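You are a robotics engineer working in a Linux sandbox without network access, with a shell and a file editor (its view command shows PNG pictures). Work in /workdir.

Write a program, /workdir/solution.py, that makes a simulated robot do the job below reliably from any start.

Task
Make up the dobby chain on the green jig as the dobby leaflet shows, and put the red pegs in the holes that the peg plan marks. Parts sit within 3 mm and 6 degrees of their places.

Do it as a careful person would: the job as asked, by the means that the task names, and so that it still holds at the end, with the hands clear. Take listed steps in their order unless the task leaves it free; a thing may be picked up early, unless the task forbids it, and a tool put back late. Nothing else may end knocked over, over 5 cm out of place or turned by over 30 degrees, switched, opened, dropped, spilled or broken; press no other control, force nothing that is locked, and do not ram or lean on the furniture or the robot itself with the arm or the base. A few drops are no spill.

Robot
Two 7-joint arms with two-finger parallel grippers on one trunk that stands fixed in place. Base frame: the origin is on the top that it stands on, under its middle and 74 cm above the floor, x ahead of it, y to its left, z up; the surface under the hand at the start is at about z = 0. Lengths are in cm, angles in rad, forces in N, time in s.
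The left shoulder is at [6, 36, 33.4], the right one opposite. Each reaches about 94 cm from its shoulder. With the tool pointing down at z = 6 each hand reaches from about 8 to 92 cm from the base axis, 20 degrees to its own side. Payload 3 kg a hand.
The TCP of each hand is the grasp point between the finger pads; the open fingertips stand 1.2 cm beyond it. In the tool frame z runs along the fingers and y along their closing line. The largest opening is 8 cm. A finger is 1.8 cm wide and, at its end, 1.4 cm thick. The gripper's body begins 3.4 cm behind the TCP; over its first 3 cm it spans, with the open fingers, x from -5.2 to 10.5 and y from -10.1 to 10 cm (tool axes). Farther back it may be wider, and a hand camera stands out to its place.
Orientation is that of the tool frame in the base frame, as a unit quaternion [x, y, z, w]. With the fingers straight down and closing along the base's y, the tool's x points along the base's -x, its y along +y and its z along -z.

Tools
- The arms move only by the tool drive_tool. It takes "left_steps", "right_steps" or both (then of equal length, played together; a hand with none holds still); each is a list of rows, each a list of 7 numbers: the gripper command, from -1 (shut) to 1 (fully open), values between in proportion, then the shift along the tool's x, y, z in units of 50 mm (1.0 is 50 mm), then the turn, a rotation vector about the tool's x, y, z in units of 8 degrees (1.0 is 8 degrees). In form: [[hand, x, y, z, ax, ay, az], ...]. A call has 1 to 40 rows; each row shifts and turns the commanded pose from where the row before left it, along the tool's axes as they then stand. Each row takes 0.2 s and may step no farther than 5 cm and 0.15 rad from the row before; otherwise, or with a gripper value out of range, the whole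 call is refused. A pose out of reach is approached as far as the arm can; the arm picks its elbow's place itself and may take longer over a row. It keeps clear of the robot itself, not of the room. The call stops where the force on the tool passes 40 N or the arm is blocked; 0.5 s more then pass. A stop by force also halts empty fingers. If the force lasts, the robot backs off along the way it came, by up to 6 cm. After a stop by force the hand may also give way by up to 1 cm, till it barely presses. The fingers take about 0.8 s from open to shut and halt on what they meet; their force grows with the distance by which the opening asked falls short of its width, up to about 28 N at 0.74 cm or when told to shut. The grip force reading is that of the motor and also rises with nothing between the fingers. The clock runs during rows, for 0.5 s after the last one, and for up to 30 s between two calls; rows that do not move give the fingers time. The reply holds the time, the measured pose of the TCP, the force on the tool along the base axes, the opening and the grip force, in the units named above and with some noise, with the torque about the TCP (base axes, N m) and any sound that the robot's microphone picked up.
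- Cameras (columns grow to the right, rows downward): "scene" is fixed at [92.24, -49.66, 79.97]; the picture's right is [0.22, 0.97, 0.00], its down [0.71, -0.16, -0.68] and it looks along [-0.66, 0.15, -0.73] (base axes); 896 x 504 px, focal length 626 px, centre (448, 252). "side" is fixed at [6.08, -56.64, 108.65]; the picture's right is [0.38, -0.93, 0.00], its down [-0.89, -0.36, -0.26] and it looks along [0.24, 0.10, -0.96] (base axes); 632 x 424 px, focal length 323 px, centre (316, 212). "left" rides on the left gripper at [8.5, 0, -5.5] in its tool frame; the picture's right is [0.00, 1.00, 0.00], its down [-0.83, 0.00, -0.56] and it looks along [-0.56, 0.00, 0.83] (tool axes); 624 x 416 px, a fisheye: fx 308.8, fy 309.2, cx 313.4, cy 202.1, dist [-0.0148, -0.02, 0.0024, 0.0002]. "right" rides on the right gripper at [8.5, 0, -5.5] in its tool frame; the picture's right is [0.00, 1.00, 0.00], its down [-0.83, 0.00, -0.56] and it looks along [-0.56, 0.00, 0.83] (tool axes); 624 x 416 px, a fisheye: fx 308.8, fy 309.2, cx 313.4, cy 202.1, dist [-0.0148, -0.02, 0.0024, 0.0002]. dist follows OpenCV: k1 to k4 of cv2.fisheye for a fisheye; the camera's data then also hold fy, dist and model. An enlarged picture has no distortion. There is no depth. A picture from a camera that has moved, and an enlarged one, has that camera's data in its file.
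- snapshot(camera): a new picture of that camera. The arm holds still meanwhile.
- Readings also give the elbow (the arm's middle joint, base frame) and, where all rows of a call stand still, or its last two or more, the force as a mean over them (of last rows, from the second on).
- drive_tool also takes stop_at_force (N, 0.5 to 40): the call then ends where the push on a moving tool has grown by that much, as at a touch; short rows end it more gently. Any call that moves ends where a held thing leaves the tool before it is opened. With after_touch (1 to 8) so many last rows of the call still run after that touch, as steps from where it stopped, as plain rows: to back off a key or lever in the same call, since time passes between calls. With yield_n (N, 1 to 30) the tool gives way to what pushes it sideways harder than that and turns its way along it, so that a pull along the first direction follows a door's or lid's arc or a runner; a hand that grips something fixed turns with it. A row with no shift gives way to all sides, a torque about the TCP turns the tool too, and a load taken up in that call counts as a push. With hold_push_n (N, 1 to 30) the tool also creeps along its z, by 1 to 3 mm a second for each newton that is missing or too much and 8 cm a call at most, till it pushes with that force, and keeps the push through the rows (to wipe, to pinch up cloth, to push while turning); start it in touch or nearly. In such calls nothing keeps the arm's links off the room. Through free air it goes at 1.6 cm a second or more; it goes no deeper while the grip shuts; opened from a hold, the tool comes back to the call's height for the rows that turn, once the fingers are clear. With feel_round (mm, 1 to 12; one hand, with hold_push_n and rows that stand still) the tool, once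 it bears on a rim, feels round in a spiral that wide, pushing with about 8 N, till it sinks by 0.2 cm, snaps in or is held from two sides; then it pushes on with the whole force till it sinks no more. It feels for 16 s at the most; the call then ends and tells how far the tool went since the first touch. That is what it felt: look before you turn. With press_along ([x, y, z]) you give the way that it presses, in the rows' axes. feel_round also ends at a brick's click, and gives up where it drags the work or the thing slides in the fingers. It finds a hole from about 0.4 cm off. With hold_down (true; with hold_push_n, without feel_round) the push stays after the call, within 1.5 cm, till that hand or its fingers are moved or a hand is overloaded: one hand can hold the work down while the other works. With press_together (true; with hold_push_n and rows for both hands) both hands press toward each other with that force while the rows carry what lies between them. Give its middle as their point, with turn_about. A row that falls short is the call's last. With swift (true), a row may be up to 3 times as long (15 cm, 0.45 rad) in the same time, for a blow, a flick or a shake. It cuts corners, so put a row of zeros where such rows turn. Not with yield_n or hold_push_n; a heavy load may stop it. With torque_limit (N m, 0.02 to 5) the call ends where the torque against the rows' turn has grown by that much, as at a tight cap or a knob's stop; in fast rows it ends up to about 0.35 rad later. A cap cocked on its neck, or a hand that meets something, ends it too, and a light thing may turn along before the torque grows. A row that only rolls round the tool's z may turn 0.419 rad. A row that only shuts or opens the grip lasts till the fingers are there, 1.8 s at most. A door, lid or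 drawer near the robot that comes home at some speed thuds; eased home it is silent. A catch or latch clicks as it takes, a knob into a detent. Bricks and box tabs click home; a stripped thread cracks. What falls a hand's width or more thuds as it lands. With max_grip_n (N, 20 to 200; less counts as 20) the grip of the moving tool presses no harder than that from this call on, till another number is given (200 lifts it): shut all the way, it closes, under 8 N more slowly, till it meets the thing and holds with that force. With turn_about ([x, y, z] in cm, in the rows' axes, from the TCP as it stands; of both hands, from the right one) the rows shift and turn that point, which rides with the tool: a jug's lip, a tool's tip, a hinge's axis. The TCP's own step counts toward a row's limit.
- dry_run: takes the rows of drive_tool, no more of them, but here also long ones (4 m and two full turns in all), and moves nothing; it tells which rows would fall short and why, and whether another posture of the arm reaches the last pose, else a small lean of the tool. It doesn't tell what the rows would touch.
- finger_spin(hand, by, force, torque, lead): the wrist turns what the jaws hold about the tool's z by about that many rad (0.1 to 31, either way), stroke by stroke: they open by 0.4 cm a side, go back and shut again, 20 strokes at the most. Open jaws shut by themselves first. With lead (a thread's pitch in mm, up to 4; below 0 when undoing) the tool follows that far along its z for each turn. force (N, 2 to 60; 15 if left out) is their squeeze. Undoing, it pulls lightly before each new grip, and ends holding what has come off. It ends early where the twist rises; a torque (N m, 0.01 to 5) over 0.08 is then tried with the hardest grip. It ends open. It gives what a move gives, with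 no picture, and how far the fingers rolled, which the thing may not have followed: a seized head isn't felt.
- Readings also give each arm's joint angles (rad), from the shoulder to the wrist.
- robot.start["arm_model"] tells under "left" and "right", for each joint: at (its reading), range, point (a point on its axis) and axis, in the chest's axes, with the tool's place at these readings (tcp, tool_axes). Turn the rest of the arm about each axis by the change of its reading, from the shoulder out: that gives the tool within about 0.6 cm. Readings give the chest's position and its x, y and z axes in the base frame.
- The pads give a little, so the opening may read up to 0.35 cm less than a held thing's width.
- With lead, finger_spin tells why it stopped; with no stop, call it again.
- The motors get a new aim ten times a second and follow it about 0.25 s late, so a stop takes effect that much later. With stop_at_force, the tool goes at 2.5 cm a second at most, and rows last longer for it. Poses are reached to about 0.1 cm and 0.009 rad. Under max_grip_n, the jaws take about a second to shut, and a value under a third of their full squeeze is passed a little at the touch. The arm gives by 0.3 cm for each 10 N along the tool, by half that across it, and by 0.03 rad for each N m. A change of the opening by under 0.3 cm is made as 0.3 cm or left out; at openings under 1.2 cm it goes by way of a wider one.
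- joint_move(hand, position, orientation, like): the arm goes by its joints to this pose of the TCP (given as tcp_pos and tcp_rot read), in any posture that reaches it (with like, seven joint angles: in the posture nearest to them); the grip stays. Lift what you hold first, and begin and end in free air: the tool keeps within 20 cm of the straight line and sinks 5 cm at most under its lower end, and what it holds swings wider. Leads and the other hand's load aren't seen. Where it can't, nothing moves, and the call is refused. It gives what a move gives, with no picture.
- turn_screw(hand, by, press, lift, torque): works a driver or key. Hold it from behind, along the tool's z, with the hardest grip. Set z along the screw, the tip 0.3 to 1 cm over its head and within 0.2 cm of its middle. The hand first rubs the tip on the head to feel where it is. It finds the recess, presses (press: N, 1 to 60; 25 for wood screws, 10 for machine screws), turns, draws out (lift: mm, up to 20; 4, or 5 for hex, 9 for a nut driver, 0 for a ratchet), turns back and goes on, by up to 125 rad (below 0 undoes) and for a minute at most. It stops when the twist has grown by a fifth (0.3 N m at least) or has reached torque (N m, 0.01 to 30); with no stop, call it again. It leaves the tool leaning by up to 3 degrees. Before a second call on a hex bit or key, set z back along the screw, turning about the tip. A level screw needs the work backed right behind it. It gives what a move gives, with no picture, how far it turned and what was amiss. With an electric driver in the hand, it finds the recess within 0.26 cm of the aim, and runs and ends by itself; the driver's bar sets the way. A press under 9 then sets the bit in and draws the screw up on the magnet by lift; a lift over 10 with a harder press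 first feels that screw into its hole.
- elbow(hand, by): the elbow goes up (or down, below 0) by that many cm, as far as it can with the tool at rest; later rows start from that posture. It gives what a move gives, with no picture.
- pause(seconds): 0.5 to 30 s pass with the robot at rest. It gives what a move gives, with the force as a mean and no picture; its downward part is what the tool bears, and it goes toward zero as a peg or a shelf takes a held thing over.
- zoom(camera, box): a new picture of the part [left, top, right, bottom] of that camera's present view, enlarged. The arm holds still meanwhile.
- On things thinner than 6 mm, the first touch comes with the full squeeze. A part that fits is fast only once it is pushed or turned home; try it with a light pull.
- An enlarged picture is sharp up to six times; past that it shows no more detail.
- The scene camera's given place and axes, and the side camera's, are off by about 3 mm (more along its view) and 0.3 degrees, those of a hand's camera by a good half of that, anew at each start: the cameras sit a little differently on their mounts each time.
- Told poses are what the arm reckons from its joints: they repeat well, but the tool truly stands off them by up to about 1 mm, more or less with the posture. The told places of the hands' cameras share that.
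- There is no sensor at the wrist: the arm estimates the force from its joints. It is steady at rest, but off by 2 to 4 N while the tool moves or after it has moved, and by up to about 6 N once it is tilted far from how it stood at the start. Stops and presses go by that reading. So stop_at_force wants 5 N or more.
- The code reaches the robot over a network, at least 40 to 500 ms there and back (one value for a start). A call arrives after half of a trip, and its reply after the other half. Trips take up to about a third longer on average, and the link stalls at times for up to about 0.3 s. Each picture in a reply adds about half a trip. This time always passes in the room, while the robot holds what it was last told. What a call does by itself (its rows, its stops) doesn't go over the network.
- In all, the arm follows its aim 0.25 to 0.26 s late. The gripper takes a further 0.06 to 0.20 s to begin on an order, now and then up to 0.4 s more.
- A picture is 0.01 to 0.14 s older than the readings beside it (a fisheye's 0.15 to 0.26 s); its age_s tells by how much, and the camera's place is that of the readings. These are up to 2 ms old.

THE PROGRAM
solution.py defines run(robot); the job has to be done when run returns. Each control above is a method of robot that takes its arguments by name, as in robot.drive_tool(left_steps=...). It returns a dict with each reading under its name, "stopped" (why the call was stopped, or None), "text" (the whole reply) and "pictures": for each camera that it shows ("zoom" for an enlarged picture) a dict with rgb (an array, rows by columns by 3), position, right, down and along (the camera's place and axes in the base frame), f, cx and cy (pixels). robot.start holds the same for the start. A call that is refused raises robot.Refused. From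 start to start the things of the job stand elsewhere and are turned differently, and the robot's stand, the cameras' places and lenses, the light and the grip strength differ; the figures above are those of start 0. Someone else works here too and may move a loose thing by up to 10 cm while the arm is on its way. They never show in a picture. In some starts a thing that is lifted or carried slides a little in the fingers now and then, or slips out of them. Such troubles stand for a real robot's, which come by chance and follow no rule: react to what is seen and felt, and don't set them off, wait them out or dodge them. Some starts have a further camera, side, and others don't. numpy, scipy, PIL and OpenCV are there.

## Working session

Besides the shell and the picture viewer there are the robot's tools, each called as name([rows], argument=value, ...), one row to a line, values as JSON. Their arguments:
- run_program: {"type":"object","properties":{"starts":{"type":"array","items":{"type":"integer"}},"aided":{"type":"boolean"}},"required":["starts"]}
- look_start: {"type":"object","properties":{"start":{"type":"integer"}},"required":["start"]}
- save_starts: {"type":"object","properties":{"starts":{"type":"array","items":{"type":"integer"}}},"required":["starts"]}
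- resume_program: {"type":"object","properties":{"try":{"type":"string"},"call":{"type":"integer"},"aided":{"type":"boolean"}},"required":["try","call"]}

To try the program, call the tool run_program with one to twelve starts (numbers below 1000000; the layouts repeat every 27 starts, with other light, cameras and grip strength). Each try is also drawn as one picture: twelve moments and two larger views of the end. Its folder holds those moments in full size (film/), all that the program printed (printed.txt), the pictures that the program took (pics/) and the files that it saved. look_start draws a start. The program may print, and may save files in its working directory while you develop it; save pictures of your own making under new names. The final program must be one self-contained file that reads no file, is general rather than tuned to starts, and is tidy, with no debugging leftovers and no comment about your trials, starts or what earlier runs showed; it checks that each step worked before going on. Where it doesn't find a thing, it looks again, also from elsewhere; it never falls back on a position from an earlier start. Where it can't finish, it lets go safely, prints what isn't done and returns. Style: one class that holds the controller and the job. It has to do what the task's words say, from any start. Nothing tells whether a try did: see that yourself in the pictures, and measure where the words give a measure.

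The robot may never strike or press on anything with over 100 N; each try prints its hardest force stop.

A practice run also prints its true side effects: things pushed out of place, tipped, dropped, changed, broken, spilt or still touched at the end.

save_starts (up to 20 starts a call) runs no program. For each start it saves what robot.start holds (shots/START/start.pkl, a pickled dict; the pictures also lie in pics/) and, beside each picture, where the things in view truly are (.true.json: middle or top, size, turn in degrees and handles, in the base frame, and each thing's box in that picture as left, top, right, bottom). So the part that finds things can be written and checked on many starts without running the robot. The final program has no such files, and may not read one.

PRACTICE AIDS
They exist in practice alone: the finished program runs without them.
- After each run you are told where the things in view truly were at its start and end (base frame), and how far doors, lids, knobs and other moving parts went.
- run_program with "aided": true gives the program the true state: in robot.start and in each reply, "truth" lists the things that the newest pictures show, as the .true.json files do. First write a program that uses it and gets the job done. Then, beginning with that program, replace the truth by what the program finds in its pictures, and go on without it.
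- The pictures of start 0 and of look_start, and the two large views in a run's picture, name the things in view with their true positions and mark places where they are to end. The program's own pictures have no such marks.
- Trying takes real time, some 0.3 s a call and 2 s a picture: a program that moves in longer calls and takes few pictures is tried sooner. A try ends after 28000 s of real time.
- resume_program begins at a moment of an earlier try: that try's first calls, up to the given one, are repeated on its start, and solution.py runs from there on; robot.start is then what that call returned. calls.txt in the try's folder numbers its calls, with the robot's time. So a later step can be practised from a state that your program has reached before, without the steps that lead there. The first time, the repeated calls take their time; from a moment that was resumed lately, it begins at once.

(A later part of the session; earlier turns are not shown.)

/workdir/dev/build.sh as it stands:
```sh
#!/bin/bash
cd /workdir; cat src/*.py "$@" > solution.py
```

```bash
cd /workdir && sed -n 40,200p src/30_camera.py; cat src/50_finding.py
```

```text
        share = np.clip(way @ (centre - origin) / length ** 2, 0, 1)
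        blocked |= np.linalg.norm(origin + share[..., None] * way - centre, axis=-1) < radius
    return blocked


def camera_poses(point, distance, leans, sides=range(0, 360, 45)):
    """Tool poses from which the hand's camera looks at a point, the easiest first.

    The camera leans away from the plumb line by one of leans, toward one of the bearings in sides.
    """
    poses = []
    for lean, side, yaw in product(leans, sides, range(-150, 181, 30)):
        if lean or side == sides[0]:
            attitude = turn("z", side) @ turn("y", lean) @ turn("z", yaw - side) @ DOWN
            camera = shift(*point) @ attitude @ turn("z", 90) @ shift(z=-distance)
            tool = camera @ inverse(CAMERA_MOUNT)
            poses.append((lean + 0.15 * abs(yaw) + 20 * tool[2, 2], tool))
    return [tool for _, tool in sorted(poses, key=lambda entry: entry[0])]


def hand_blocks(tool, opening):
    """The parts of a hand that hide things from its own camera."""
    inner = opening / 2 - 0.05
    fingers = [block((-0.95, 1.1), sorted((side * inner, side * (inner + thick))), span)
               for side in (-1, 1) for thick, span in ((1.7, (-0.6, 1.25)), (2.8, (-3.4, -0.6)))]
    return moved(tool, fingers + [block((-2.2, 2.2), (-11, 11), (-12, -3.3))])


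def in_picture(view, pixels, border=3):
    height, width = view.rgb.shape[:2]
    inside = np.all((pixels > border) & (pixels < (width - 1 - border, height - 1 - border)), -1)
    if view.fisheye is not None:
        inside &= np.linalg.norm(pixels - view.centre, axis=-1) < 0.48 * width
    return inside


def visible(view, points, boxes=()):
    seen = in_picture(view, project(view, points))
    seen[seen] = ~hidden(view.origin, points[seen], [*view.blocks, *boxes], view.balls)
    return seen


def sample(image, pixels):
    pixels = np.clip(pixels, -1e4, 1e4).astype(np.float32)
    return cv2.remap(image, pixels[..., 0], pixels[..., 1], cv2.INTER_LINEAR,
                     borderMode=cv2.BORDER_REPLICATE)


def ramp(value, low, high):
    return np.clip((value - low) / (high - low), 0, 1)


def hues(rgb):
    """Log ratios red to green and green to blue, and the log of green."""
    logs = np.log(cv2.GaussianBlur(rgb.astype(np.float32), (0, 0), 0.8) + 8)
    return logs[..., 0] - logs[..., 1], logs[..., 1] - logs[..., 2], logs[..., 1]


def table_hue(rgb):
    """The hue and brightness of the blue table top, which tell a camera's colour cast and exposure."""
    red, yellow, light = hues(rgb)
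    bluish = (yellow < np.percentile(yellow, 25)) & (red < 0.1) & (light > 3.5) & (rgb[..., 2] < 250)
    return np.median(red[bluish]), np.median(yellow[bluish]), np.median(light[bluish])


def colour_maps(rgb, cast):
    """How much each pixel looks like each material, from 0 to 1."""
    red, yellow, light = hues(rgb)
    red, yellow = red - cast[0], yellow - cast[1]
    lead = yellow - red
    wood = ramp(red, 0.08, 0.16) * ramp(yellow, 0.28, 0.36) * ramp(lead, 0.0, 0.07) * ramp(lead, 0.36, 0.27)
    # Where the whole picture is overexposed, wood and paper burn out; otherwise only glints on brass do.
    burnt = ramp(cast[2], 4.85, 5.1) * ramp(light, 5.45, 5.53)
    wood = np.maximum(wood, burnt * ramp(red, 0.04, 0.1) * ramp(lead, 0.36, 0.27))
    glare = ramp(light, 5.3, 5.42) * ramp(red, 0.04, 0.1) * (1 - wood)
    return {
        "red": ramp(lead, -0.2, -0.5),
        "brass": np.maximum(ramp(lead, 0.22, 0.36) * ramp(red, 0.03, 0.12), glare),
        "wood": wood,
        "brown": ramp(lead, 0.07, 0.01) * ramp(lead, -0.35, -0.2) * ramp(yellow, 0.18, 0.28),
        "green": ramp(yellow, 0.12, 0.22) * ramp(red, 0.1, 0.02),
        "pale": (ramp(yellow, 0.04, 0.1) * ramp(red, 0.0, 0.06) * ramp(light, 4.7, 4.95)
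                 * np.maximum(ramp(lead, -0.1, 0), burnt)),
        "warm": ramp(red + yellow, 0.05, 0.3),
        "dark": ramp(light, 5.4, 3.2)}


# ---------------------------------------------------------------- finding things in pictures

def outline(view, pose, model, boxes):
    """Points along a model's visible contours, their outward normals and their pieces."""
    points, normals, owners, first = [], [], [], None
    for number, part in enumerate(model):
        corners = carry(pose, part.corners)
        if part.normal is not None and unit(view.origin - corners[0]) @ pose[:3, :3] @ part.normal < 0.2:
            continue
        cone = ConvexHull(np.vstack([view.origin, corners]), qhull_options="QJ")
        rim = (cone.simplices == 0).any(1)
        if not rim.any():
            continue
        start, end = corners[np.sort(cone.simplices[rim])[:, 1:].T - 1]
        lengths = np.linalg.norm(np.cross(end - start, unit(start - view.origin)), axis=1) + 1e-9
        reached = np.cumsum(lengths)
        along = np.arange(part.spacing / 2, reached[-1], part.spacing)
        edge = np.searchsorted(reached, along)
        spots = end[edge] + (start - end)[edge] * ((reached[edge] - along) / lengths[edge])[:, None]
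        outward = cone.equations[rim, :3]
        free = np.ones(len(spots), bool)
        if first is None:
            first = outward
        elif part.normal is None:
            free = ((spots - view.origin) @ first.T).max(1) > 0.06
        points.append(spots[free])
        normals.append(outward[edge][free])
        owners.append(np.full(free.sum(), number))
    if not points:
        return np.zeros((0, 3)), np.zeros((0, 3)), np.zeros(0, int)
    points, normals, owners = (np.concatenate(values) for values in (points, normals, owners))
    seen = visible(view, points, boxes)
    return points[seen], normals[seen], owners[seen]


def edges_near(view, points, normals, colours, reach):
    """The offsets and strengths of the best few edges along each normal, and their tolerance."""
    pixel = np.linalg.norm(points - view.origin, axis=1) / view.focal[0]
    span = np.maximum(reach / 12, 1.2 * pixel)
    step = np.maximum(reach / 24, span / 3)
    steps = np.arange(-24, 25)
    offsets = steps * step[:, None]
    centre = project(view, points)
    rate = (project(view, points + 0.01 * normals) - centre) / 0.01

    def profile(image, gap, rows=slice(None)):
        places = (offsets + gap * span[:, None])[rows]
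        return sample(image, centre[rows, None] + places[..., None] * rate[rows, None])

    inner, outer = profile(view.smooth, -1), profile(view.smooth, 1)
    change = np.linalg.norm(inner - outer, axis=-1) / (inner.mean((1, 2))[:, None] + 40)
    change = ndimage.gaussian_filter1d(change, 1.0, axis=1)
    agreement = np.zeros_like(change)
    for colour in set(colours):
        rows = colours == colour
        agreement[rows] = profile(view.maps[colour], -2, rows) - profile(view.maps[colour], 2, rows)
    strength = change / (change + 0.2) * (0.2 + 0.8 * ramp(agreement, 0, 0.4))
    before, here, after = change[:, :-2], change[:, 1:-1], change[:, 2:]
    peaks = (here >= before) & (here > after) & (np.abs(offsets[:, 1:-1]) < reach + span[:, None])
    places = offsets[:, 1:-1] + step[:, None] * (before - after) / (2 * (before + after) - 4 * here - 1e-9)
    strength = np.where(peaks, strength[:, 1:-1], 0)
    best = np.argsort(-strength, axis=1)[:, :4]
    return (np.take_along_axis(np.where(peaks, places, 0), best, 1), np.take_along_axis(strength, best, 1),
            np.maximum(span, reach / 6))


def fit(views, pose, model, freedom, reaches, boxes=(), axes=np.eye(3)):
    """Shift and turn a model, about its origin, till its contours lie on edges in the pictures.

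    freedom gives the doubt in each of three shifts (cm) and three turns (degrees) along the
    columns of axes; edges are sought within each of the reaches in turn. Returns the pose, the
    mean match of the contour points from 0 to 1 and their number.
    """
    scale = np.array(freedom) * np.r_[1, 1, 1, np.full(3, np.pi / 180)]
    basis = (np.kron(np.eye(2), axes) * scale)[:, scale > 0]
    random = np.random.default_rng(0)
    total = np.zeros(basis.shape[1])
    names = np.array([part.colour for part in model])
    quality = count = 0
    for reach in reaches:
        found = []
        for view in views:
            points, normals, owners = outline(view, pose, model, boxes)
            if len(points):
                rates = np.c_[normals, np.cross(points - pose[:3, 3], normals)] @ basis
                found.append((rates, *edges_near(view, points, normals, names[owners], reach)))
        if not found:
            return Record(pose=pose, quality=0.0, count=0)
        rates, places, strengths, tolerance = (np.concatenate(values) for values in zip(*found))
        count, rows = len(rates), np.arange(len(rates))
        trials = random.normal(size=(40, len(total))) * np.minimum(1, 0.4 * reach / (rates.std(0) + 1e-9))
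        trials[0] = 0
        for width in (3, 2, 1.4, 1, 1, 1):
            misses = places - (trials @ rates.T)[..., None]
            closeness = 1 / (1 + (misses / (width * tolerance[:, None])) ** 2)
            chosen = (strengths * closeness).argmax(2)
            near = np.take_along_axis(closeness, chosen[..., None], 2)[..., 0]
            match = strengths[rows, chosen] * near
            weights = match * near / (width * tolerance) ** 2
            normal = (weights[:, None] * rates.T) @ rates + 0.5 * np.eye(len(total))
            pull = (weights * places[rows, chosen]) @ rates - 0.5 * total
            trials = np.linalg.solve(normal, pull[..., None])[..., 0]
        best = np.argmax(match.sum(1) - 0.5 * ((trials + total) ** 2).sum(1))
        total, quality = total + trials[best], match[best].mean()
        way = basis @ trials[best]
        pose = shift(*way[:3]) @ pose
        pose[:3, :3] = Rotation.from_rotvec(way[3:]).as_matrix() @ pose[:3, :3]
    return Record(pose=pose, quality=quality, count=count)


def ground_height(points, supports):
    """The height of the highest support under each point."""
    height = np.zeros(points.shape[:-1])
    for b in supports:
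        local = (points - b.pose[:3, 3]) @ b.pose[:3, :3]
        over = np.all(np.abs(local[..., :2]) < b.half[:2], -1)
        height[over] = np.maximum(height[over], b.pose[2, 3] + b.half[2])
    return height


def chart(views, xs, ys, cell, boxes=(), supports=()):
    """A grid over the table, with the weight that each view has in each cell."""
    x, y = np.meshgrid(np.arange(*xs, cell), np.arange(*ys, cell), indexing="ij")
    points = np.stack([x, y, 0 * x], -1)
    points[..., 2] = ground_height(points, supports)
    stride = max(1, int(0.6 / cell))
    coarse = points[::stride, ::stride] + (0, 0, 1.2)
    weights = []
    for view in views:
        steep = ramp(-unit(coarse - view.origin)[..., 2], 0.45, 1.0)
        weight = cv2.erode((steep * visible(view, coarse, boxes)).astype(np.float32), np.ones((3, 3)))
        weights.append(np.kron(weight, np.ones((stride, stride), np.float32))[:len(x), :x.shape[1]])
    return Record(points=points, cell=cell, views=views, weights=weights)


def sweep(grid, colour, height):
    """How much each cell, at this height over its ground, has the colour in the views that see it."""
    total = np.zeros(grid.points.shape[:2], np.float32)
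    for view, weight in zip(grid.views, grid.weights):
        if weight.any():
            part = ndimage.find_objects((weight > 0).astype(int))[0]
            pixels = project(view, grid.points[part] + (0, 0, height))
            total[part] += weight[part] * sample(view.maps[colour], pixels)
    return total / np.maximum(sum(grid.weights), 0.1)


def patches(grid, image, size, rim, yaws, least, most, open_back=False):
    """Poses of the best rectangles of this size that are filled in the image and have an empty rim."""
    half = int((np.hypot(*size) / 2 + 1.5 * rim) / grid.cell)
    x, y = np.mgrid[-half:half + 1, -half:half + 1] * grid.cell
    scores = []
    for yaw in np.radians(yaws):
        along, across = x * np.cos(yaw) + y * np.sin(yaw), y * np.cos(yaw) - x * np.sin(yaw)
        outside = np.maximum(np.abs(along) - size[0] / 2, np.abs(across) - size[1] / 2)
        inside = ramp(outside, grid.cell / 2, -grid.cell / 2)
        around = (outside > rim / 3) & (outside < rim * 4 / 3) & ~(open_back & (along > size[0] / 2))
        scores.append(cv2.filter2D(image, -1, inside / inside.sum() - around / around.sum(),
                                   borderType=cv2.BORDER_CONSTANT))
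    best, yaw = np.max(scores, 0), np.array(yaws)[np.argmax(scores, 0)]
    poses = []
    while len(poses) < most and best.max() > least:
        cell = np.unravel_index(best.argmax(), best.shape)
        poses.append(shift(*grid.points[cell]) @ turn("z", yaw[cell]))
        local = (grid.points - poses[-1][:3, 3]) @ poses[-1][:3, :3]
        best[np.all(np.abs(local[..., :2]) < np.array(size) * 0.6 + 0.5, -1)] = 0
    return poses


def colour_share(views, kind, pose, boxes):
    """How much the middle of a part in this pose shows the part's colour."""
    corners = MODELS[kind][0].corners
    points = carry(pose, (corners + corners.mean(0)) / 2)
    shares = [sample(view.maps[COLOURS[kind]], project(view, points)[None])[0, visible(view, points, boxes)]
              for view in views]
    return np.concatenate(shares + [[0.0]]).mean()


def pin_evidence(views, pose, boxes):
    """Along a link's pins, the number of points that stand out as a streak less those that don't."""
    points = carry(pose, lattice((-1.5, 1.5), (0,), np.linspace(-0.9, -0.05, 6)))
    bar = moved(pose, [block((-1.9, 1.9), (-0.6, 0.6), (0.2, 1.1))])
    evidence = 0.0
    for view in views:
        seen = points[visible(view, points, [*boxes, *bar])]
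        if len(seen):
            across = unit(np.cross(seen - view.origin, pose[:3, 2] + 0.05 * pose[:3, 0]))
            spots = seen[:, None] + across[:, None] * np.array([-0.36, 0.36, -0.11, 0, 0.11])[:, None]
            colours = np.log(sample(view.smooth, project(view, spots)) + 20)
            colours -= 0.6 * colours.mean(-1, keepdims=True)
            streak = ((colours[:, 2:] - colours[:, :1]) * (colours[:, 2:] - colours[:, 1:2])).sum(-1).max(1)
            evidence += (2 * ramp(np.sqrt(np.maximum(streak, 0)), 0.1, 0.4) - 1).sum()
    return evidence


def match(views, kind, pose, freedom, reaches, boxes, axes=np.eye(3)):
    """Fit a part; its quality counts the colour, and a link's pins, as well as the contours."""
    if kind == "peg":
        freedom = np.array(freedom) * np.r_[1, 1, 1, np.abs(pose[:3, 2] @ axes) < 0.9]
    found = fit(views, pose, MODELS[kind], freedom, reaches, boxes, axes)
    found.quality *= ramp(colour_share(views, kind, found.pose, boxes), 0, 0.7) * ramp(found.count, 0, 20)
    if kind == "link":
        lead = pin_evidence(views, found.pose, boxes) - pin_evidence(views, found.pose @ LINK_FLIP, boxes)
        found.quality *= np.interp(lead, (-5, -1.5, 20), (0.3, 1, 1.2))
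    return found


def held_part(view, tool, load):
    """The pose of a part in the fingers, or None where the picture doesn't make it out.

    The pose that is believed stands unless it fits badly and one in which the part has slid fits well.
    """
    def best_of(poses):
        return max((match([view], kind, pose, (0.4, 0.1, 0.4, play, 8, play), (0.8, 0.4, 0.2), (), axes)
                    for pose in poses), key=lambda found: found.quality)

    kind, play, axes, believed = load.kind, 4 * (load.width > 3), tool[:3, :3], tool @ inverse(load.pose)
    firm = match([view], kind, believed, (0.2, 0.08, 0.1, play, 3, play), (0.4, 0.25, 0.2), (), axes)
    if firm.quality < (0.55 if kind == "lag" else 0.33):
        swung = best_of(tool @ shift(z=0.7) @ turn("y", pitch) @ shift(z=-0.7) @ inverse(load.pose)
                        for pitch in (0, -45, -20, 20, 45)).pose
        slid = best_of([swung, *(pose @ alike for pose in (believed, swung) for alike in LOOK_ALIKES[kind])])
        if slid.quality > max(0.43, firm.quality + 0.13):
            return slid.pose
    return firm.pose if firm.quality > 0.22 else None


def facing(views, pose, boxes):
    """The views that look down on a spot."""
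    point = pose[None, :3, 3] + (0, 0, 0.8)
    return [view for view in views if unit(view.origin - point)[0, 2] > 0.5 and visible(view, point, boxes)[0]]


def resting_poses(grid, kind, most, blank=()):
    """Poses in which parts of this kind may rest where the grid shows their colour."""
    poses = []
    for height, size, rests in RESTS[kind]:
        image = sweep(grid, COLOURS[kind], height) * (box_distance(grid.points, blank) > 0)
        yaws = range(0, 180, 180 if size[0] == size[1] else 3 if kind == "lag" else 15)
        for spot in patches(grid, image, size, 0.6, yaws, 0.2, most):
            poses += [spot @ rest for rest in rests if lowest(kind, spot @ rest) > -0.1]
    return poses


def distinct(kind, matches, most, least, cards):
    """The best matches that don't overlap and aren't drawings on the cards.

    A lag counts as upright unless another way fits much better.
    """
    kept = []
    for found in sorted(matches, key=lambda m: -m.quality * (1.4 if kind == "lag" and m.pose[2, 2] > 0.9 else 1)):
        middle = carry(found.pose, MODELS[kind][0].corners).mean(0, keepdims=True)
        taken = [b for other in kept for b in moved(other.pose, BODIES[kind])]
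        free = box_distance(middle, taken)[0] > 0.5 and box_distance(middle * (1, 1, 0), cards)[0] > 0.2
        if found.quality > least and len(kept) < most and free:
            kept.append(found)
    return kept


def find_jig(views):
    grid = chart(views, (0, 60), (-80, 50), 0.5)
    spots = patches(grid, sweep(grid, "green", 1.8), (20.5, 24.4), 3, range(-12, 13, 6), 0.4, 1)
    return spots[0] @ shift(0.85) if spots else None


def find_cards(views, jig):
    """The leaflet and the peg plan, by the lower edges of their faces."""
    x, y = jig[:2, 3]
    grid = chart(views, (x + 10, x + 42), (y - 54, y + 46), 0.4, FIXTURES[1:])
    pale, cards = sweep(grid, "pale", 0.3), {}
    for name, (_, wide) in CARD_SIZES.items():
        for spot in patches(grid, pale, (3, wide), 2, range(-36, 37, 3), 0.2, 1, open_back=True):
            found = fit(views, spot @ shift(-1.5), MODELS[name], (1.5, 1.5, 0, 0, 0, 5), (2.5, 1.0, 0.4), FIXTURES[1:])
            if found.quality > 0.35:
                cards[name] = found.pose
                pale[np.abs(carry(inverse(found.pose), grid.points)[..., 1]) < wide / 2 + 1] = 0
    return cards


def find_racks(views, jig):
    x, y = jig[:2, 3]
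    grid = chart(views, (x - 28, x + 28), (y - 54, y + 20), 0.4, FIXTURES[1:])
    spots = patches(grid, sweep(grid, "brown", 2.3), (21, 7.9), 1.2, range(0, 180, 5), 0.3, 2)
    return [fit(views, spot, MODELS["rack"], (1, 1, 0, 0, 0, 4), (1.0, 0.4), FIXTURES[1:]).pose for spot in spots]


def read_marks(view, plan):
    """Which holes the plan marks, by row and column, or None unless every mark is plain to see."""
    points = carry(plan, PLAN_MARKS[:, None] + ring(0.7, 0) @ CARD_FACE[:3, :3].T)
    red = sample(view.maps["red"], project(view, points)).mean(1)
    if visible(view, points).all() and np.all(np.abs(red - 0.5) > 0.25) and red.max() > 0.5:
        return red.reshape(4, 6) > 0.5
    return None


def settled(kind, pose, supports):
    """A measured pose made exact where it is all but one of the ways to rest on flat ground."""
    ground = ground_height(pose[None, :3, 3], supports)[0]
    for rest in [rest for _, _, rests in RESTS[kind] for rest in rests]:
        spun = pose @ (np.array([turn("z", yaw) for yaw in range(360)]) if kind == "peg" else np.eye(4)[None])
        near = spun[np.argmax(spun[:, 2, :3] @ rest[2, :3])]
        way = near[:3, :3] @ rest[:3, :3].T
        upright = way[2, 2] > np.cos(np.radians(1.5 if kind == "lag" else 6))
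        if upright and abs(pose[2, 3] - ground - rest[2, 3]) < 0.35 and ground + lowest(kind, rest) > -0.1:
            exact = turn("z", yaw_of(way)) @ rest
            exact[:3, 3] = *pose[:2, 3], ground + rest[2, 3]
            return exact
    return shift(z=max(0.0, -lowest(kind, pose))) @ pose


# Spots round the jig over which the table is surveyed.
SURVEY_SPOTS = ((0, 0), (12, -16), (12, -41), (-14, -42), (-16, -17), (-16, 8), (-12, 32), (10, 34), (12, 9))
```

```bash
cd /workdir && dev/build.sh && python3 -c "import solution" && grep -c "" solution.py && grep -n -i -E "truth|pickle|open\(|dbg|debug|TODO" solution.py; cp solution.py dev/plain_037.py
```

```text
2201
```

run_program(starts=[100,101,102,103,104,105,106,107,108,109,110,111])

```text
start 100: the program ran to its end; ended at 1176 s after 801 calls; force stops 0; side effects: none; picture: runs/037_start100/film.png
truly, at the start (base frame, cm): dobby lag middle [26.5, 24.3, 0.9], turned 7.0 degrees; dobby lag middle [29.9, 32.0, 0.9], turned -1.0 degrees; dobby lag middle [34.2, 37.7, 0.9], turned 0.0 degrees; dobby lag middle [30.3, 45.1, 0.9], turned -173.0 degrees; brass link middle [15.3, 2.9, 1.1], turned -68.0 degrees; brass link middle [34.3, -7.7, 1.1], turned 96.0 degrees; brass link middle [43.8, -28.4, 1.1], turned 10.0 degrees; brass link middle [44.5, -34.1, 1.1], turned 62.0 degrees; brass link middle [12.9, -18.4, 1.1], turned -163.0 degrees; brass link middle [23.4, -34.7, 1.1], turned -21.0 degrees; dobby peg middle [17.4, -40.1, 1.8], turned -95.0 degrees; dobby peg middle [43.1, 3.4, 1.8], turned -69.0 degrees; dobby peg middle [7.8, -3.8, 1.8], turned -108.0 degrees; dobby peg middle [32.5, -36.1, 1.8], turned 43.0 degrees; dobby peg middle [39.0, -2.0, 1.8],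 turned -180.0 degrees; dobby peg middle [14.1, -1.6, 1.8], turned 151.0 degrees
truly, at the end (base frame, cm): dobby lag middle [26.3, 7.1, 2.7], turned 90.0 degrees; dobby lag middle [35.1, 7.1, 2.7], turned 90.0 degrees; dobby lag middle [30.7, 7.0, 2.7], turned -90.0 degrees; dobby lag middle [21.9, 7.0, 2.7], turned 90.0 degrees; brass link middle [32.9, -2.6, 3.4], turned 90.0 degrees; brass link middle [28.4, 16.7, 3.4], turned 89.0 degrees; brass link middle [28.5, -2.5, 3.4], turned 90.0 degrees; brass link middle [24.1, -2.6, 3.4], turned 91.0 degrees; brass link middle [24.0, 16.6, 3.4], turned 91.0 degrees; brass link middle [32.8, 16.6, 3.4], turned -90.0 degrees; dobby peg middle [30.7, 0.0, 4.0], turned -20.0 degrees; dobby peg middle [35.0, 5.7, 4.0], turned -39.0 degrees; dobby peg middle [30.7, 5.6, 4.0], turned -47.0 degrees; dobby peg middle [30.7, 8.4, 4.0], turned 103.0 degrees; dobby peg middle [21.8, 2.8, 4.0], turned 97.0 degrees; dobby peg middle [21.8, 13.9, 4.0], turned -105.0 degrees
Setback: a link is no longer where it was seen.
The chain is made up and pegged.

start 101: the program ran to its end; ended at 1647 s after 1059 calls; force stops 0; side effects: none; picture: runs/037_start101/film.png
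truly, at the start (base frame, cm): dobby lag middle [18.5, 22.0, 0.9], turned 0.0 degrees; dobby lag middle [33.6, 28.8, 0.9], turned 9.0 degrees; dobby lag middle [30.0, 36.7, 0.9], turned -10.0 degrees; dobby lag middle [38.7, 45.7, 0.9], turned -1.0 degrees; brass link middle [33.8, -43.0, 1.1], turned -147.0 degrees; brass link middle [48.8, 5.8, 1.1], turned 106.0 degrees; brass link middle [19.0, -15.5, 1.1], turned 150.0 degrees; brass link middle [47.9, -16.5, 1.1], turned -150.0 degrees; brass link middle [37.0, -37.5, 1.1], turned 141.0 degrees; brass link middle [31.8, -35.3, 1.1], turned 9.0 degrees; dobby peg middle [18.1, -33.8, 0.6], turned -86.0 degrees; dobby peg middle [45.2, -7.0, 1.8], turned -77.0 degrees; dobby peg middle [47.1, -10.4, 1.8], turned 19.0 degrees; dobby peg middle [47.6, -23.9, 1.8], turned 45.0 degrees; dobby peg middle [18.2, -26.0, 1.8], turned -63.0 degrees; dobby peg middle [44.3, 7.8, 1.8], turned 91.0 degrees
truly, at the end (base frame, cm): dobby lag middle [26.9, 7.0, 2.7], turned -90.0 degrees; dobby lag middle [35.7, 7.1, 2.7], turned 90.0 degrees; dobby lag middle [40.1, 7.0, 2.7], turned 90.0 degrees; dobby lag middle [31.3, 7.0, 2.7], turned -90.0 degrees; brass link middle [29.1, -2.6, 3.4], turned -90.0 degrees; brass link middle [37.9, 16.7, 3.4], turned 90.0 degrees; brass link middle [33.5, 16.6, 3.4], turned -89.0 degrees; brass link middle [29.1, 16.7, 3.4], turned 91.0 degrees; brass link middle [33.4, -2.6, 3.4], turned 91.0 degrees; brass link middle [37.8, -2.5, 3.4], turned 90.0 degrees; dobby peg middle [40.1, 14.1, 4.0], turned 122.0 degrees; dobby peg middle [35.6, 8.5, 4.0], turned -91.0 degrees; dobby peg middle [35.6, 0.1, 4.0], turned -12.0 degrees; dobby peg middle [26.9, 11.2, 4.0], turned 90.0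 degrees; dobby peg middle [40.1, 5.6, 4.0], turned -2.0 degrees; dobby peg middle [26.9, 2.8, 4.0], turned 61.0 degrees
Setback: the right hand was stopped on its way.
Setback: a link is no longer where it was seen.
Setback: a link is no longer where it was seen.
The chain is made up and pegged.

start 102: the program ran to its end; ended at 1997 s after 1032 calls; force stops 0; side effects: none; picture: runs/037_start102/film.png
truly, at the start (base frame, cm): dobby lag middle [17.2, 22.4, 0.9], turned 1.0 degrees; dobby lag middle [40.0, 30.7, 0.9], turned 1.0 degrees; dobby lag middle [33.7, 37.3, 0.9], turned 6.0 degrees; dobby lag middle [30.3, 43.8, 0.9], turned 6.0 degrees; brass link middle [44.0, -35.4, 1.1], turned 9.0 degrees; brass link middle [28.6, -38.0, 1.1], turned -149.0 degrees; brass link middle [9.2, -7.9, 1.1], turned -56.0 degrees; brass link middle [28.4, -8.9, 1.1], turned 73.0 degrees; brass link middle [44.4, -7.1, 1.1], turned -66.0 degrees; brass link middle [40.8, -26.9, 2.0], turned -87.0 degrees; dobby peg middle [6.0, -3.9, 1.8], turned 9.0 degrees; dobby peg middle [21.2, 15.5, 1.8], turned -41.0 degrees; dobby peg middle [49.6, 14.6, 1.8], turned 88.0 degrees; dobby peg middle [20.8, -32.0, 1.8], turned -118.0 degrees; dobby peg middle [24.0, -6.3, 1.8], turned -68.0 degrees; dobby peg middle [31.5, -33.1, 1.8], turned -1.0 degrees
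truly, at the end (base frame, cm): dobby lag middle [40.1, 7.0, 2.7], turned -90.0 degrees; dobby lag middle [31.3, 7.0, 2.7], turned -90.0 degrees; dobby lag middle [35.7, 7.0, 2.7], turned -90.0 degrees; dobby lag middle [26.9, 7.0, 2.7], turned -90.0 degrees; brass link middle [33.5, -2.5, 3.4], turned 91.0 degrees; brass link middle [37.9, -2.5, 3.4], turned -89.0 degrees; brass link middle [29.1, 16.6, 3.4], turned 90.0 degrees; brass link middle [33.5, 16.6, 3.4], turned 90.0 degrees; brass link middle [37.9, 16.7, 3.4], turned 89.0 degrees; brass link middle [29.0, -2.6, 3.4], turned -89.0 degrees; dobby peg middle [35.7, 5.7, 4.0], turned 9.0 degrees; dobby peg middle [35.6, 8.4, 4.0], turned -56.0 degrees; dobby peg middle [31.2, 8.4, 4.0], turned 74.0 degrees; dobby peg middle [35.7, 0.1, 4.0], turned -28.0 degrees; dobby peg middle [26.8, 13.9, 4.0], turned 142.0 degrees; dobby peg middle [26.8, 2.8, 4.0], turned 14.0 degrees
Setback: the right hand was stopped on its way.
Setback: a peg is no longer where it was seen.
The chain is made up and pegged.

start 103: the program ran to its end; ended at 1310 s after 882 calls; force stops 0; side effects: none; picture: runs/037_start103/film.png
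truly, at the start (base frame, cm): dobby lag middle [14.2, 17.9, 0.9], turned 49.0 degrees; dobby lag middle [40.2, 29.4, 0.9], turned 10.0 degrees; dobby lag middle [27.4, 37.6, 0.9], turned 0.0 degrees; dobby lag middle [35.5, 44.3, 0.9], turned -2.0 degrees; brass link middle [9.7, -0.7, 1.1], turned -33.0 degrees; brass link middle [11.8, -10.8, 1.1], turned -31.0 degrees; brass link middle [45.1, -32.5, 1.1], turned 11.0 degrees; brass link middle [28.9, -37.9, 1.1], turned -129.0 degrees; brass link middle [16.8, -7.2, 1.1], turned -10.0 degrees; brass link middle [46.2, -22.5, 1.1], turned 138.0 degrees; dobby peg middle [27.9, -8.3, 1.8], turned -116.0 degrees; dobby peg middle [14.0, 3.1, 1.8], turned -176.0 degrees; dobby peg middle [14.2, -0.1, 1.8], turned 31.0 degrees; dobby peg middle [47.4, -0.2, 1.8], turned 135.0 degrees; dobby peg middle [50.3, -3.6, 1.8], turned 16.0 degrees; dobby peg middle [19.4, -31.5, 1.8], turned 131.0 degrees
truly, at the end (base frame, cm): dobby lag middle [35.7, 7.0, 2.7], turned 90.0 degrees; dobby lag middle [31.3, 7.0, 2.7], turned 90.0 degrees; dobby lag middle [26.9, 7.0, 2.7], turned -90.0 degrees; dobby lag middle [40.1, 7.0, 2.7], turned 90.0 degrees; brass link middle [37.9, -2.5, 3.4], turned -90.0 degrees; brass link middle [29.1, 16.6, 3.4], turned 90.0 degrees; brass link middle [33.5, -2.6, 3.4], turned 90.0 degrees; brass link middle [29.1, -2.6, 3.4], turned -89.0 degrees; brass link middle [33.5, 16.6, 3.4], turned 89.0 degrees; brass link middle [37.8, 16.7, 3.4], turned 91.0 degrees; dobby peg middle [40.0, 14.0, 4.0], turned -88.0 degrees; dobby peg middle [31.3, 11.2, 4.0], turned 169.0 degrees; dobby peg middle [26.9, 11.2, 4.0], turned 154.0 degrees; dobby peg middle [26.8, 2.8, 4.0], turned 120.0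 degrees; dobby peg middle [35.6, 8.5, 4.0], turned -29.0 degrees; dobby peg middle [40.0, 5.7, 4.0], turned -109.0 degrees
Setback: a peg is no longer where it was seen.
The chain is made up and pegged.

start 104: the program ran to its end; ended at 1571 s after 857 calls; force stops 0; side effects: none; picture: runs/037_start104/film.png
truly, at the start (base frame, cm): dobby lag middle [38.7, 20.6, 0.9], turned 6.0 degrees; dobby lag middle [33.4, 26.5, 0.9], turned 2.0 degrees; dobby lag middle [37.7, 32.6, 0.9], turned -4.0 degrees; dobby lag middle [32.8, 40.4, 0.9], turned 5.0 degrees; brass link middle [15.0, 0.9, 1.1], turned -162.0 degrees; brass link middle [14.5, -10.4, 1.1], turned -92.0 degrees; brass link middle [15.3, -25.5, 1.1], turned 161.0 degrees; brass link middle [33.0, -44.1, 1.1], turned -5.0 degrees; brass link middle [47.0, -30.3, 1.1], turned 112.0 degrees; brass link middle [47.8, -7.8, 1.1], turned 159.0 degrees; dobby peg middle [47.4, -13.5, 1.8], turned -70.0 degrees; dobby peg middle [43.3, -10.8, 1.8], turned 85.0 degrees; dobby peg middle [16.6, -7.0, 1.8], turned -13.0 degrees; dobby peg middle [37.6, -42.7, 1.8], turned -160.0 degrees; dobby peg middle [39.6, 16.8, 0.6], turned 178.0 degrees; dobby peg middle [45.1, -0.9, 1.8], turned 133.0 degrees
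truly, at the end (base frame, cm): dobby lag middle [26.9, 2.0, 2.7], turned 90.0 degrees; dobby lag middle [35.7, 2.0, 2.7], turned 90.0 degrees; dobby lag middle [31.3, 2.0, 2.7], turned 90.0 degrees; dobby lag middle [40.1, 2.0, 2.7], turned -90.0 degrees; brass link middle [29.1, -7.5, 3.4], turned -89.0 degrees; brass link middle [37.8, 11.7, 3.4], turned -90.0 degrees; brass link middle [33.4, -7.5, 3.4], turned -90.0 degrees; brass link middle [33.5, 11.7, 3.4], turned 90.0 degrees; brass link middle [29.0, 11.6, 3.4], turned 91.0 degrees; brass link middle [37.9, -7.5, 3.4], turned 91.0 degrees; dobby peg middle [31.2, 6.3, 4.0], turned -70.0 degrees; dobby peg middle [26.8, -2.2, 4.0], turned 55.0 degrees; dobby peg middle [26.8, 9.0, 4.0], turned 2.0 degrees; dobby peg middle [35.6, -5.0, 4.0], turned -104.0 degrees; dobby peg middle [40.1, 9.1, 4.0], turned 50.0 degrees; dobby peg middle [31.3, 3.5, 4.0], turned 119.0 degrees
Setback: a peg slipped out of the left hand.
The chain is made up and pegged.

start 105: the program ran to its end; ended at 1088 s after 748 calls; force stops 0; side effects: none; picture: runs/037_start105/film.png
truly, at the start (base frame, cm): dobby lag middle [20.6, 24.6, 0.9], turned -170.0 degrees; dobby lag middle [32.8, 31.6, 0.9], turned -5.0 degrees; dobby lag middle [31.7, 38.1, 0.9], turned 0.0 degrees; dobby lag middle [29.4, 43.8, 0.9], turned -6.0 degrees; brass link middle [47.7, -2.6, 1.1], turned -87.0 degrees; brass link middle [25.5, -38.1, 1.1], turned -177.0 degrees; brass link middle [16.4, -3.9, 1.1], turned 107.0 degrees; brass link middle [17.0, -12.3, 1.1], turned 32.0 degrees; brass link middle [37.6, -42.4, 1.1], turned 44.0 degrees; brass link middle [17.2, -20.4, 1.1], turned -154.0 degrees; dobby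 peg middle [21.1, 9.1, 1.8], turned -52.0 degrees; dobby peg middle [18.4, 16.2, 0.6], turned 95.0 degrees; dobby peg middle [32.6, -35.2, 1.8], turned 144.0 degrees; dobby peg middle [19.1, 12.9, 1.8], turned 105.0 degrees; dobby peg middle [47.0, 12.9, 1.8], turned 30.0 degrees; dobby peg middle [43.9, 4.4, 1.8], turned 47.0 degrees
truly, at the end (base frame, cm): dobby lag middle [31.3, 7.0, 2.7], turned -90.0 degrees; dobby lag middle [40.1, 7.0, 2.7], turned -90.0 degrees; dobby lag middle [35.7, 7.0, 2.7], turned -90.0 degrees; dobby lag middle [26.9, 7.0, 2.7], turned -90.0 degrees; brass link middle [37.9, 16.6, 3.4], turned -91.0 degrees; brass link middle [29.0, -2.6, 3.4], turned -91.0 degrees; brass link middle [33.5, -2.6, 3.4], turned 91.0 degrees; brass link middle [29.1, 16.5, 3.4], turned 88.0 degrees; brass link middle [37.9, -2.6, 3.4], turned 90.0 degrees; brass link middle [33.5, 16.5, 3.4], turned 91.0 degrees; dobby peg middle [40.0, 14.0, 4.0], turned -22.0 degrees; dobby peg middle [26.8, 14.0, 4.0], turned -34.0 degrees; dobby peg middle [40.1, 5.6, 4.0], turned 174.0 degrees; dobby peg middle [26.8, 11.2, 4.0], turned 89.0 degrees; dobby peg middle [26.8, 2.8, 4.0], turned 0.0 degrees; dobby peg middle [31.3, 8.4, 4.0], turned 17.0 degrees
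The chain is made up and pegged.

start 106: the program ran to its end; ended at 1163 s after 770 calls; force stops 0; side effects: none; picture: runs/037_start106/film.png
truly, at the start (base frame, cm): dobby lag middle [32.8, 24.3, 0.9], turned -1.0 degrees; dobby lag middle [27.4, 29.7, 0.9], turned 1.0 degrees; dobby lag middle [35.6, 36.9, 0.9], turned 4.0 degrees; dobby lag middle [39.4, 44.7, 0.9], turned -9.0 degrees; brass link middle [19.2, 4.3, 1.1], turned 60.0 degrees; brass link middle [9.5, -0.9, 1.1], turned -146.0 degrees; brass link middle [17.9, -27.1, 1.1], turned -149.0 degrees; brass link middle [51.5, -31.0, 1.1], turned -79.0 degrees; brass link middle [42.2, -20.5, 0.6], turned -115.0 degrees; brass link middle [21.1, -36.5, 1.1], turned -58.0 degrees; dobby peg middle [36.5, -36.9, 1.8], turned -142.0 degrees; dobby peg middle [11.4, 3.6, 1.8], turned 170.0 degrees; dobby peg middle [44.8, 2.7, 1.8], turned -171.0 degrees; dobby peg middle [15.8, -5.1, 1.8], turned -22.0 degrees; dobby peg middle [14.7, 11.5, 1.8], turned -171.0 degrees; dobby peg middle [10.0, -7.8, 1.8], turned -115.0 degrees
truly, at the end (base frame, cm): dobby lag middle [40.1, 7.0, 2.7], turned 90.0 degrees; dobby lag middle [31.3, 7.0, 2.7], turned 90.0 degrees; dobby lag middle [26.9, 7.0, 2.7], turned -90.0 degrees; dobby lag middle [35.7, 7.0, 2.7], turned -90.0 degrees; brass link middle [33.5, 16.6, 3.4], turned 89.0 degrees; brass link middle [37.9, 16.6, 3.4], turned -88.0 degrees; brass link middle [29.1, -2.6, 3.4], turned -89.0 degrees; brass link middle [33.5, -2.7, 3.4], turned -91.0 degrees; brass link middle [29.1, 16.6, 3.4], turned 90.0 degrees; brass link middle [37.9, -2.6, 3.4], turned 91.0 degrees; dobby peg middle [35.7, -0.1, 4.0], turned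 -96.0 degrees; dobby peg middle [35.7, 8.3, 4.0], turned -8.0 degrees; dobby peg middle [31.3, 8.5, 4.0], turned 174.0 degrees; dobby peg middle [40.0, 14.1, 4.0], turned 23.0 degrees; dobby peg middle [26.8, 13.9, 4.0], turned 174.0 degrees; dobby peg middle [31.2, 11.3, 4.0], turned -54.0 degrees
The chain is made up and pegged.

start 107: the program ran to its end; ended at 1563 s after 876 calls; force stops 0; side effects: none; picture: runs/037_start107/film.png
truly, at the start (base frame, cm): dobby lag middle [31.3, 25.0, 0.9], turned 3.0 degrees; dobby lag middle [36.0, 31.7, 0.9], turned 5.0 degrees; dobby lag middle [33.1, 38.3, 0.9], turned 0.0 degrees; dobby lag middle [35.4, 44.4, 0.9], turned -4.0 degrees; brass link middle [39.9, -7.7, 1.1], turned -57.0 degrees; brass link middle [45.3, -24.2, 1.1], turned -99.0 degrees; brass link middle [15.7, -11.5, 1.1], turned -150.0 degrees; brass link middle [47.5, -31.1, 1.1], turned 92.0 degrees; brass link middle [21.2, -33.8, 1.1], turned -172.0 degrees; brass link middle [55.6, -36.8, 1.1], turned 44.0 degrees; dobby peg middle [10.6, 2.7, 1.8], turned -179.0 degrees; dobby peg middle [42.7, -33.6, 1.8], turned 135.0 degrees; dobby peg middle [46.1, 12.1, 0.6], turned 86.0 degrees; dobby peg middle [50.0, -20.6, 1.8], turned 59.0 degrees; dobby peg middle [13.9, -3.1, 1.8], turned -11.0 degrees; dobby peg middle [21.5, -7.0, 1.8], turned -110.0 degrees
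truly, at the end (base frame, cm): dobby lag middle [31.3, 7.0, 2.7], turned -90.0 degrees; dobby lag middle [40.1, 7.0, 2.7], turned -90.0 degrees; dobby lag middle [26.9, 6.9, 2.7], turned 90.0 degrees; dobby lag middle [35.7, 7.0, 2.7], turned -90.0 degrees; brass link middle [33.5, -2.5, 3.4], turned -90.0 degrees; brass link middle [33.5, 16.6, 3.4], turned -90.0 degrees; brass link middle [37.8, 16.6, 3.4], turned -91.0 degrees; brass link middle [37.8, -2.6, 3.4], turned 89.0 degrees; brass link middle [29.1, -2.6, 3.4], turned -89.0 degrees; brass link middle [29.1, 16.6, 3.4], turned 90.0 degrees; dobby peg middle [35.6, 0.0, 4.0], turned -74.0 degrees; dobby peg middle [35.6, 8.4, 4.0], turned -164.0 degrees; dobby peg middle [26.8, 13.9, 4.0], turned 154.0 degrees; dobby peg middle [26.9, 11.1, 4.0], turned 105.0 degrees; dobby peg middle [26.8, 2.8, 4.0], turned 94.0 degrees; dobby peg middle [35.6, 5.6, 4.0], turned -79.0 degrees
Setback: the right hand was stopped on its way.
The chain is made up and pegged.

start 108: the program ran to its end; ended at 1297 s after 860 calls; force stops 0; side effects: none; picture: runs/037_start108/film.png
truly, at the start (base frame, cm): dobby lag middle [30.5, -15.0, 0.9], turned 3.0 degrees; dobby lag middle [29.1, -8.2, 0.9], turned 3.0 degrees; dobby lag middle [37.7, -3.0, 0.9], turned 0.0 degrees; dobby lag middle [19.4, 4.1, 0.9], turned 10.0 degrees; brass link middle [19.9, -67.0, 1.1], turned -160.0 degrees; brass link middle [20.1, -42.8, 1.1], turned -33.0 degrees; brass link middle [46.6, -66.7, 1.1], turned 80.0 degrees; brass link middle [17.7, -51.8, 1.1], turned 53.0 degrees; brass link middle [14.9, -64.7, 1.1], turned -19.0 degrees; brass link middle [28.3, -77.2, 1.1], turned 118.0 degrees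; dobby peg middle [26.5, -48.4, 1.8], turned -122.0 degrees; dobby peg middle [18.4, -32.4, 0.6], turned 94.0 degrees; dobby peg middle [43.8, -45.4, 1.8], turned 15.0 degrees; dobby peg middle [48.0, -42.0, 1.8], turned 132.0 degrees; dobby peg middle [48.1, -76.0, 1.8], turned -118.0 degrees; dobby peg middle [26.9, -82.0, 1.8], turned 27.0 degrees
truly, at the end (base frame, cm): dobby lag middle [35.7, -33.0, 2.7], turned -90.0 degrees; dobby lag middle [40.1, -33.0, 2.7], turned -90.0 degrees; dobby lag middle [31.3, -33.0, 2.7], turned -90.0 degrees; dobby lag middle [26.9, -33.0, 2.7], turned 90.0 degrees; brass link middle [29.1, -42.6, 3.4], turned -91.0 degrees; brass link middle [33.5, -23.5, 3.4], turned 91.0 degrees; brass link middle [29.0, -23.4, 3.4], turned 88.0 degrees; brass link middle [37.9, -42.7, 3.4], turned 90.0 degrees; brass link middle [37.8, -23.5, 3.4], turned 90.0 degrees; brass link middle [33.4, -42.7, 3.4], turned 90.0 degrees; dobby peg middle [26.9, -28.7, 4.0], turned -152.0 degrees; dobby peg middle [40.1, -26.0, 4.0], turned 22.0 degrees; dobby peg middle [40.1, -34.4, 4.0], turned 30.0 degrees; dobby peg middle [26.8, -26.0, 4.0], turned 176.0 degrees; dobby peg middle [35.6, -34.5, 4.0], turned -13.0 degrees; dobby peg middle [31.2, -31.6, 4.0], turned 27.0 degrees
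Setback: a link is no longer where it was seen.
The chain is made up and pegged.

start 109: the program ran to its end; ended at 1797 s after 1047 calls; force stops 0; side effects: none; picture: runs/037_start109/film.png
truly, at the start (base frame, cm): dobby lag middle [28.5, 24.2, 0.9], turned 10.0 degrees; dobby lag middle [32.4, 31.6, 0.9], turned 6.0 degrees; dobby lag middle [33.5, 37.2, 0.9], turned 0.0 degrees; dobby lag middle [23.6, 43.2, 0.9], turned -175.0 degrees; brass link middle [19.8, -2.4, 0.6], turned 32.0 degrees; brass link middle [27.0, -37.1, 1.1], turned -58.0 degrees; brass link middle [30.9, -32.5, 1.1], turned -94.0 degrees; brass link middle [31.5, -7.4, 0.6], turned 29.0 degrees; brass link middle [50.9, -24.3, 1.1], turned -41.0 degrees; brass link middle [51.0, -4.8, 1.1], turned 179.0 degrees; dobby peg middle [41.7, -7.8, 0.6], turned -4.0 degrees; dobby peg middle [44.3, 1.0, 1.8], turned -56.0 degrees; dobby peg middle [15.1, 6.9, 1.8], turned 131.0 degrees; dobby peg middle [8.4, -8.8, 1.8], turned 136.0 degrees; dobby peg middle [16.4, -5.6, 1.8], turned 104.0 degrees; dobby peg middle [47.1, 4.7, 1.8], turned -4.0 degrees
truly, at the end (base frame, cm): dobby lag middle [31.3, 7.0, 2.7], turned 90.0 degrees; dobby lag middle [40.1, 7.0, 2.7], turned -90.0 degrees; dobby lag middle [35.7, 6.9, 2.7], turned -90.0 degrees; dobby lag middle [26.9, 7.0, 2.7], turned 90.0 degrees; brass link middle [33.4, 16.5, 3.4], turned 89.0 degrees; brass link middle [37.9, -2.6, 3.4], turned 90.0 degrees; brass link middle [29.0, -2.6, 3.4], turned -88.0 degrees; brass link middle [29.1, 16.6, 3.4], turned 92.0 degrees; brass link middle [33.5, -2.6, 3.4], turned -91.0 degrees; brass link middle [37.8, 16.6, 3.4], turned 91.0 degrees; dobby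 peg middle [35.6, -0.1, 4.0], turned -159.0 degrees; dobby peg middle [26.8, 2.8, 4.0], turned -132.0 degrees; dobby peg middle [26.8, 14.0, 4.0], turned 116.0 degrees; dobby peg middle [40.0, 14.1, 4.0], turned -44.0 degrees; dobby peg middle [40.0, 5.7, 4.0], turned 134.0 degrees; dobby peg middle [35.6, 5.6, 4.0], turned -34.0 degrees
Setback: the right hand was stopped on its way.
Setback: a link is no longer where it was seen.
Setback: a link is no longer where it was seen.
The chain is made up and pegged.

start 110: the program ran to its end; ended at 1392 s after 788 calls; force stops 0; side effects: none; picture: runs/037_start110/film.png
truly, at the start (base frame, cm): dobby lag middle [34.3, 24.9, 0.9], turned 0.0 degrees; dobby lag middle [33.3, 29.9, 0.9], turned 0.0 degrees; dobby lag middle [35.8, 34.6, 0.9], turned -2.0 degrees; dobby lag middle [22.6, 43.3, 0.9], turned -171.0 degrees; brass link middle [36.8, -42.0, 1.1], turned 138.0 degrees; brass link middle [49.7, -19.1, 1.1], turned 1.0 degrees; brass link middle [31.1, -34.7, 1.1], turned 148.0 degrees; brass link middle [6.7, -13.2, 1.1], turned -36.0 degrees; brass link middle [26.0, -39.8, 1.1], turned -21.0 degrees; brass link middle [43.5, -7.4, 1.1], turned 65.0 degrees; dobby peg middle [12.1, -23.0, 1.8], turned 84.0 degrees; dobby peg middle [9.8, 2.4, 1.8], turned 73.0 degrees; dobby peg middle [21.4, 13.1, 1.8], turned -164.0 degrees; dobby peg middle [25.2, -34.2, 1.8], turned 26.0 degrees; dobby peg middle [20.5, -8.6, 1.8], turned 140.0 degrees; dobby peg middle [48.6, 1.0, 1.8], turned -43.0 degrees
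truly, at the end (base frame, cm): dobby lag middle [35.7, 7.0, 2.7], turned -90.0 degrees; dobby lag middle [31.3, 7.0, 2.7], turned 90.0 degrees; dobby lag middle [40.1, 7.0, 2.7], turned -90.0 degrees; dobby lag middle [26.9, 7.0, 2.7], turned 90.0 degrees; brass link middle [37.9, -2.6, 3.4], turned 91.0 degrees; brass link middle [29.0, 16.6, 3.4], turned 90.0 degrees; brass link middle [29.1, -2.6, 3.4], turned -90.0 degrees; brass link middle [37.9, 16.6, 3.4], turned 90.0 degrees; brass link middle [33.5, 16.6, 3.4], turned -91.0 degrees; brass link middle [33.5, -2.6, 3.4], turned 90.0 degrees; dobby peg middle [35.7, 5.6, 4.0], turned 128.0 degrees; dobby peg middle [31.3, 11.3, 4.0], turned 42.0 degrees; dobby peg middle [26.8, 11.1, 4.0], turned -180.0 degrees; dobby peg middle [35.7, 0.0, 4.0], turned 71.0 degrees; dobby peg middle [31.2, 8.5, 4.0], turned 155.0 degrees; dobby peg middle [40.0, 14.1, 4.0], turned -57.0 degrees
The chain is made up and pegged.

start 111: the program ran to its end; ended at 2385 s after 1410 calls; force stops 0; side effects: none; picture: runs/037_start111/film.png
truly, at the start (base frame, cm): dobby lag middle [27.5, 29.4, 0.9], turned 167.0 degrees; dobby lag middle [31.2, 36.4, 0.9], turned 1.0 degrees; dobby lag middle [32.5, 41.4, 0.9], turned -3.0 degrees; dobby lag middle [26.3, 48.4, 0.9], turned 0.0 degrees; brass link middle [24.0, -34.8, 1.1], turned -106.0 degrees; brass link middle [13.0, -13.3, 1.1], turned 16.0 degrees; brass link middle [30.7, -31.8, 1.1], turned -173.0 degrees; brass link middle [40.1, 0.5, 1.1], turned -83.0 degrees; brass link middle [42.6, -31.3, 1.1], turned 48.0 degrees; brass link middle [45.1, 4.3, 1.1], turned 176.0 degrees; dobby peg middle [34.2, -15.6, 0.6], turned -78.0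 degrees; dobby peg middle [43.2, 20.7, 1.8], turned -147.0 degrees; dobby peg middle [32.6, -3.9, 1.8], turned 19.0 degrees; dobby peg middle [10.3, -20.4, 1.8], turned -2.0 degrees; dobby peg middle [40.9, 15.1, 0.6], turned 85.0 degrees; dobby peg middle [16.3, 11.1, 1.8], turned -14.0 degrees
truly, at the end (base frame, cm): dobby lag middle [35.1, 12.0, 2.7], turned 90.0 degrees; dobby lag middle [30.7, 12.0, 2.7], turned -90.0 degrees; dobby lag middle [26.3, 12.0, 2.7], turned -90.0 degrees; dobby lag middle [21.9, 11.9, 2.7], turned -90.0 degrees; brass link middle [32.9, 2.5, 3.4], turned -91.0 degrees; brass link middle [32.9, 21.7, 3.4], turned 90.0 degrees; brass link middle [24.0, 2.4, 3.4], turned 90.0 degrees; brass link middle [28.5, 2.4, 3.4], turned -89.0 degrees; brass link middle [28.5, 21.6, 3.4], turned 93.0 degrees; brass link middle [24.1, 21.6, 3.4], turned -90.0 degrees; dobby peg middle [26.3, 13.4, 4.0], turned 1.0 degrees; dobby peg middle [30.7, 5.1, 4.0], turned 168.0 degrees; dobby peg middle [30.6, 13.5, 4.0], turned 18.0 degrees; dobby peg middle [30.6, 10.7, 4.0], turned 42.0 degrees; dobby peg middle [26.3, 16.2, 4.0], turned -147.0 degrees; dobby peg middle [21.8, 16.1, 4.0], turned -13.0 degrees
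Setback: a link does not sit in its place.
Setback: the left hand was stopped on its way.
Setback: the left hand was stopped on its way.
Setback: a link is no longer where it was seen.
Setback: the right hand was stopped on its way.
The chain is made up and pegged.
```

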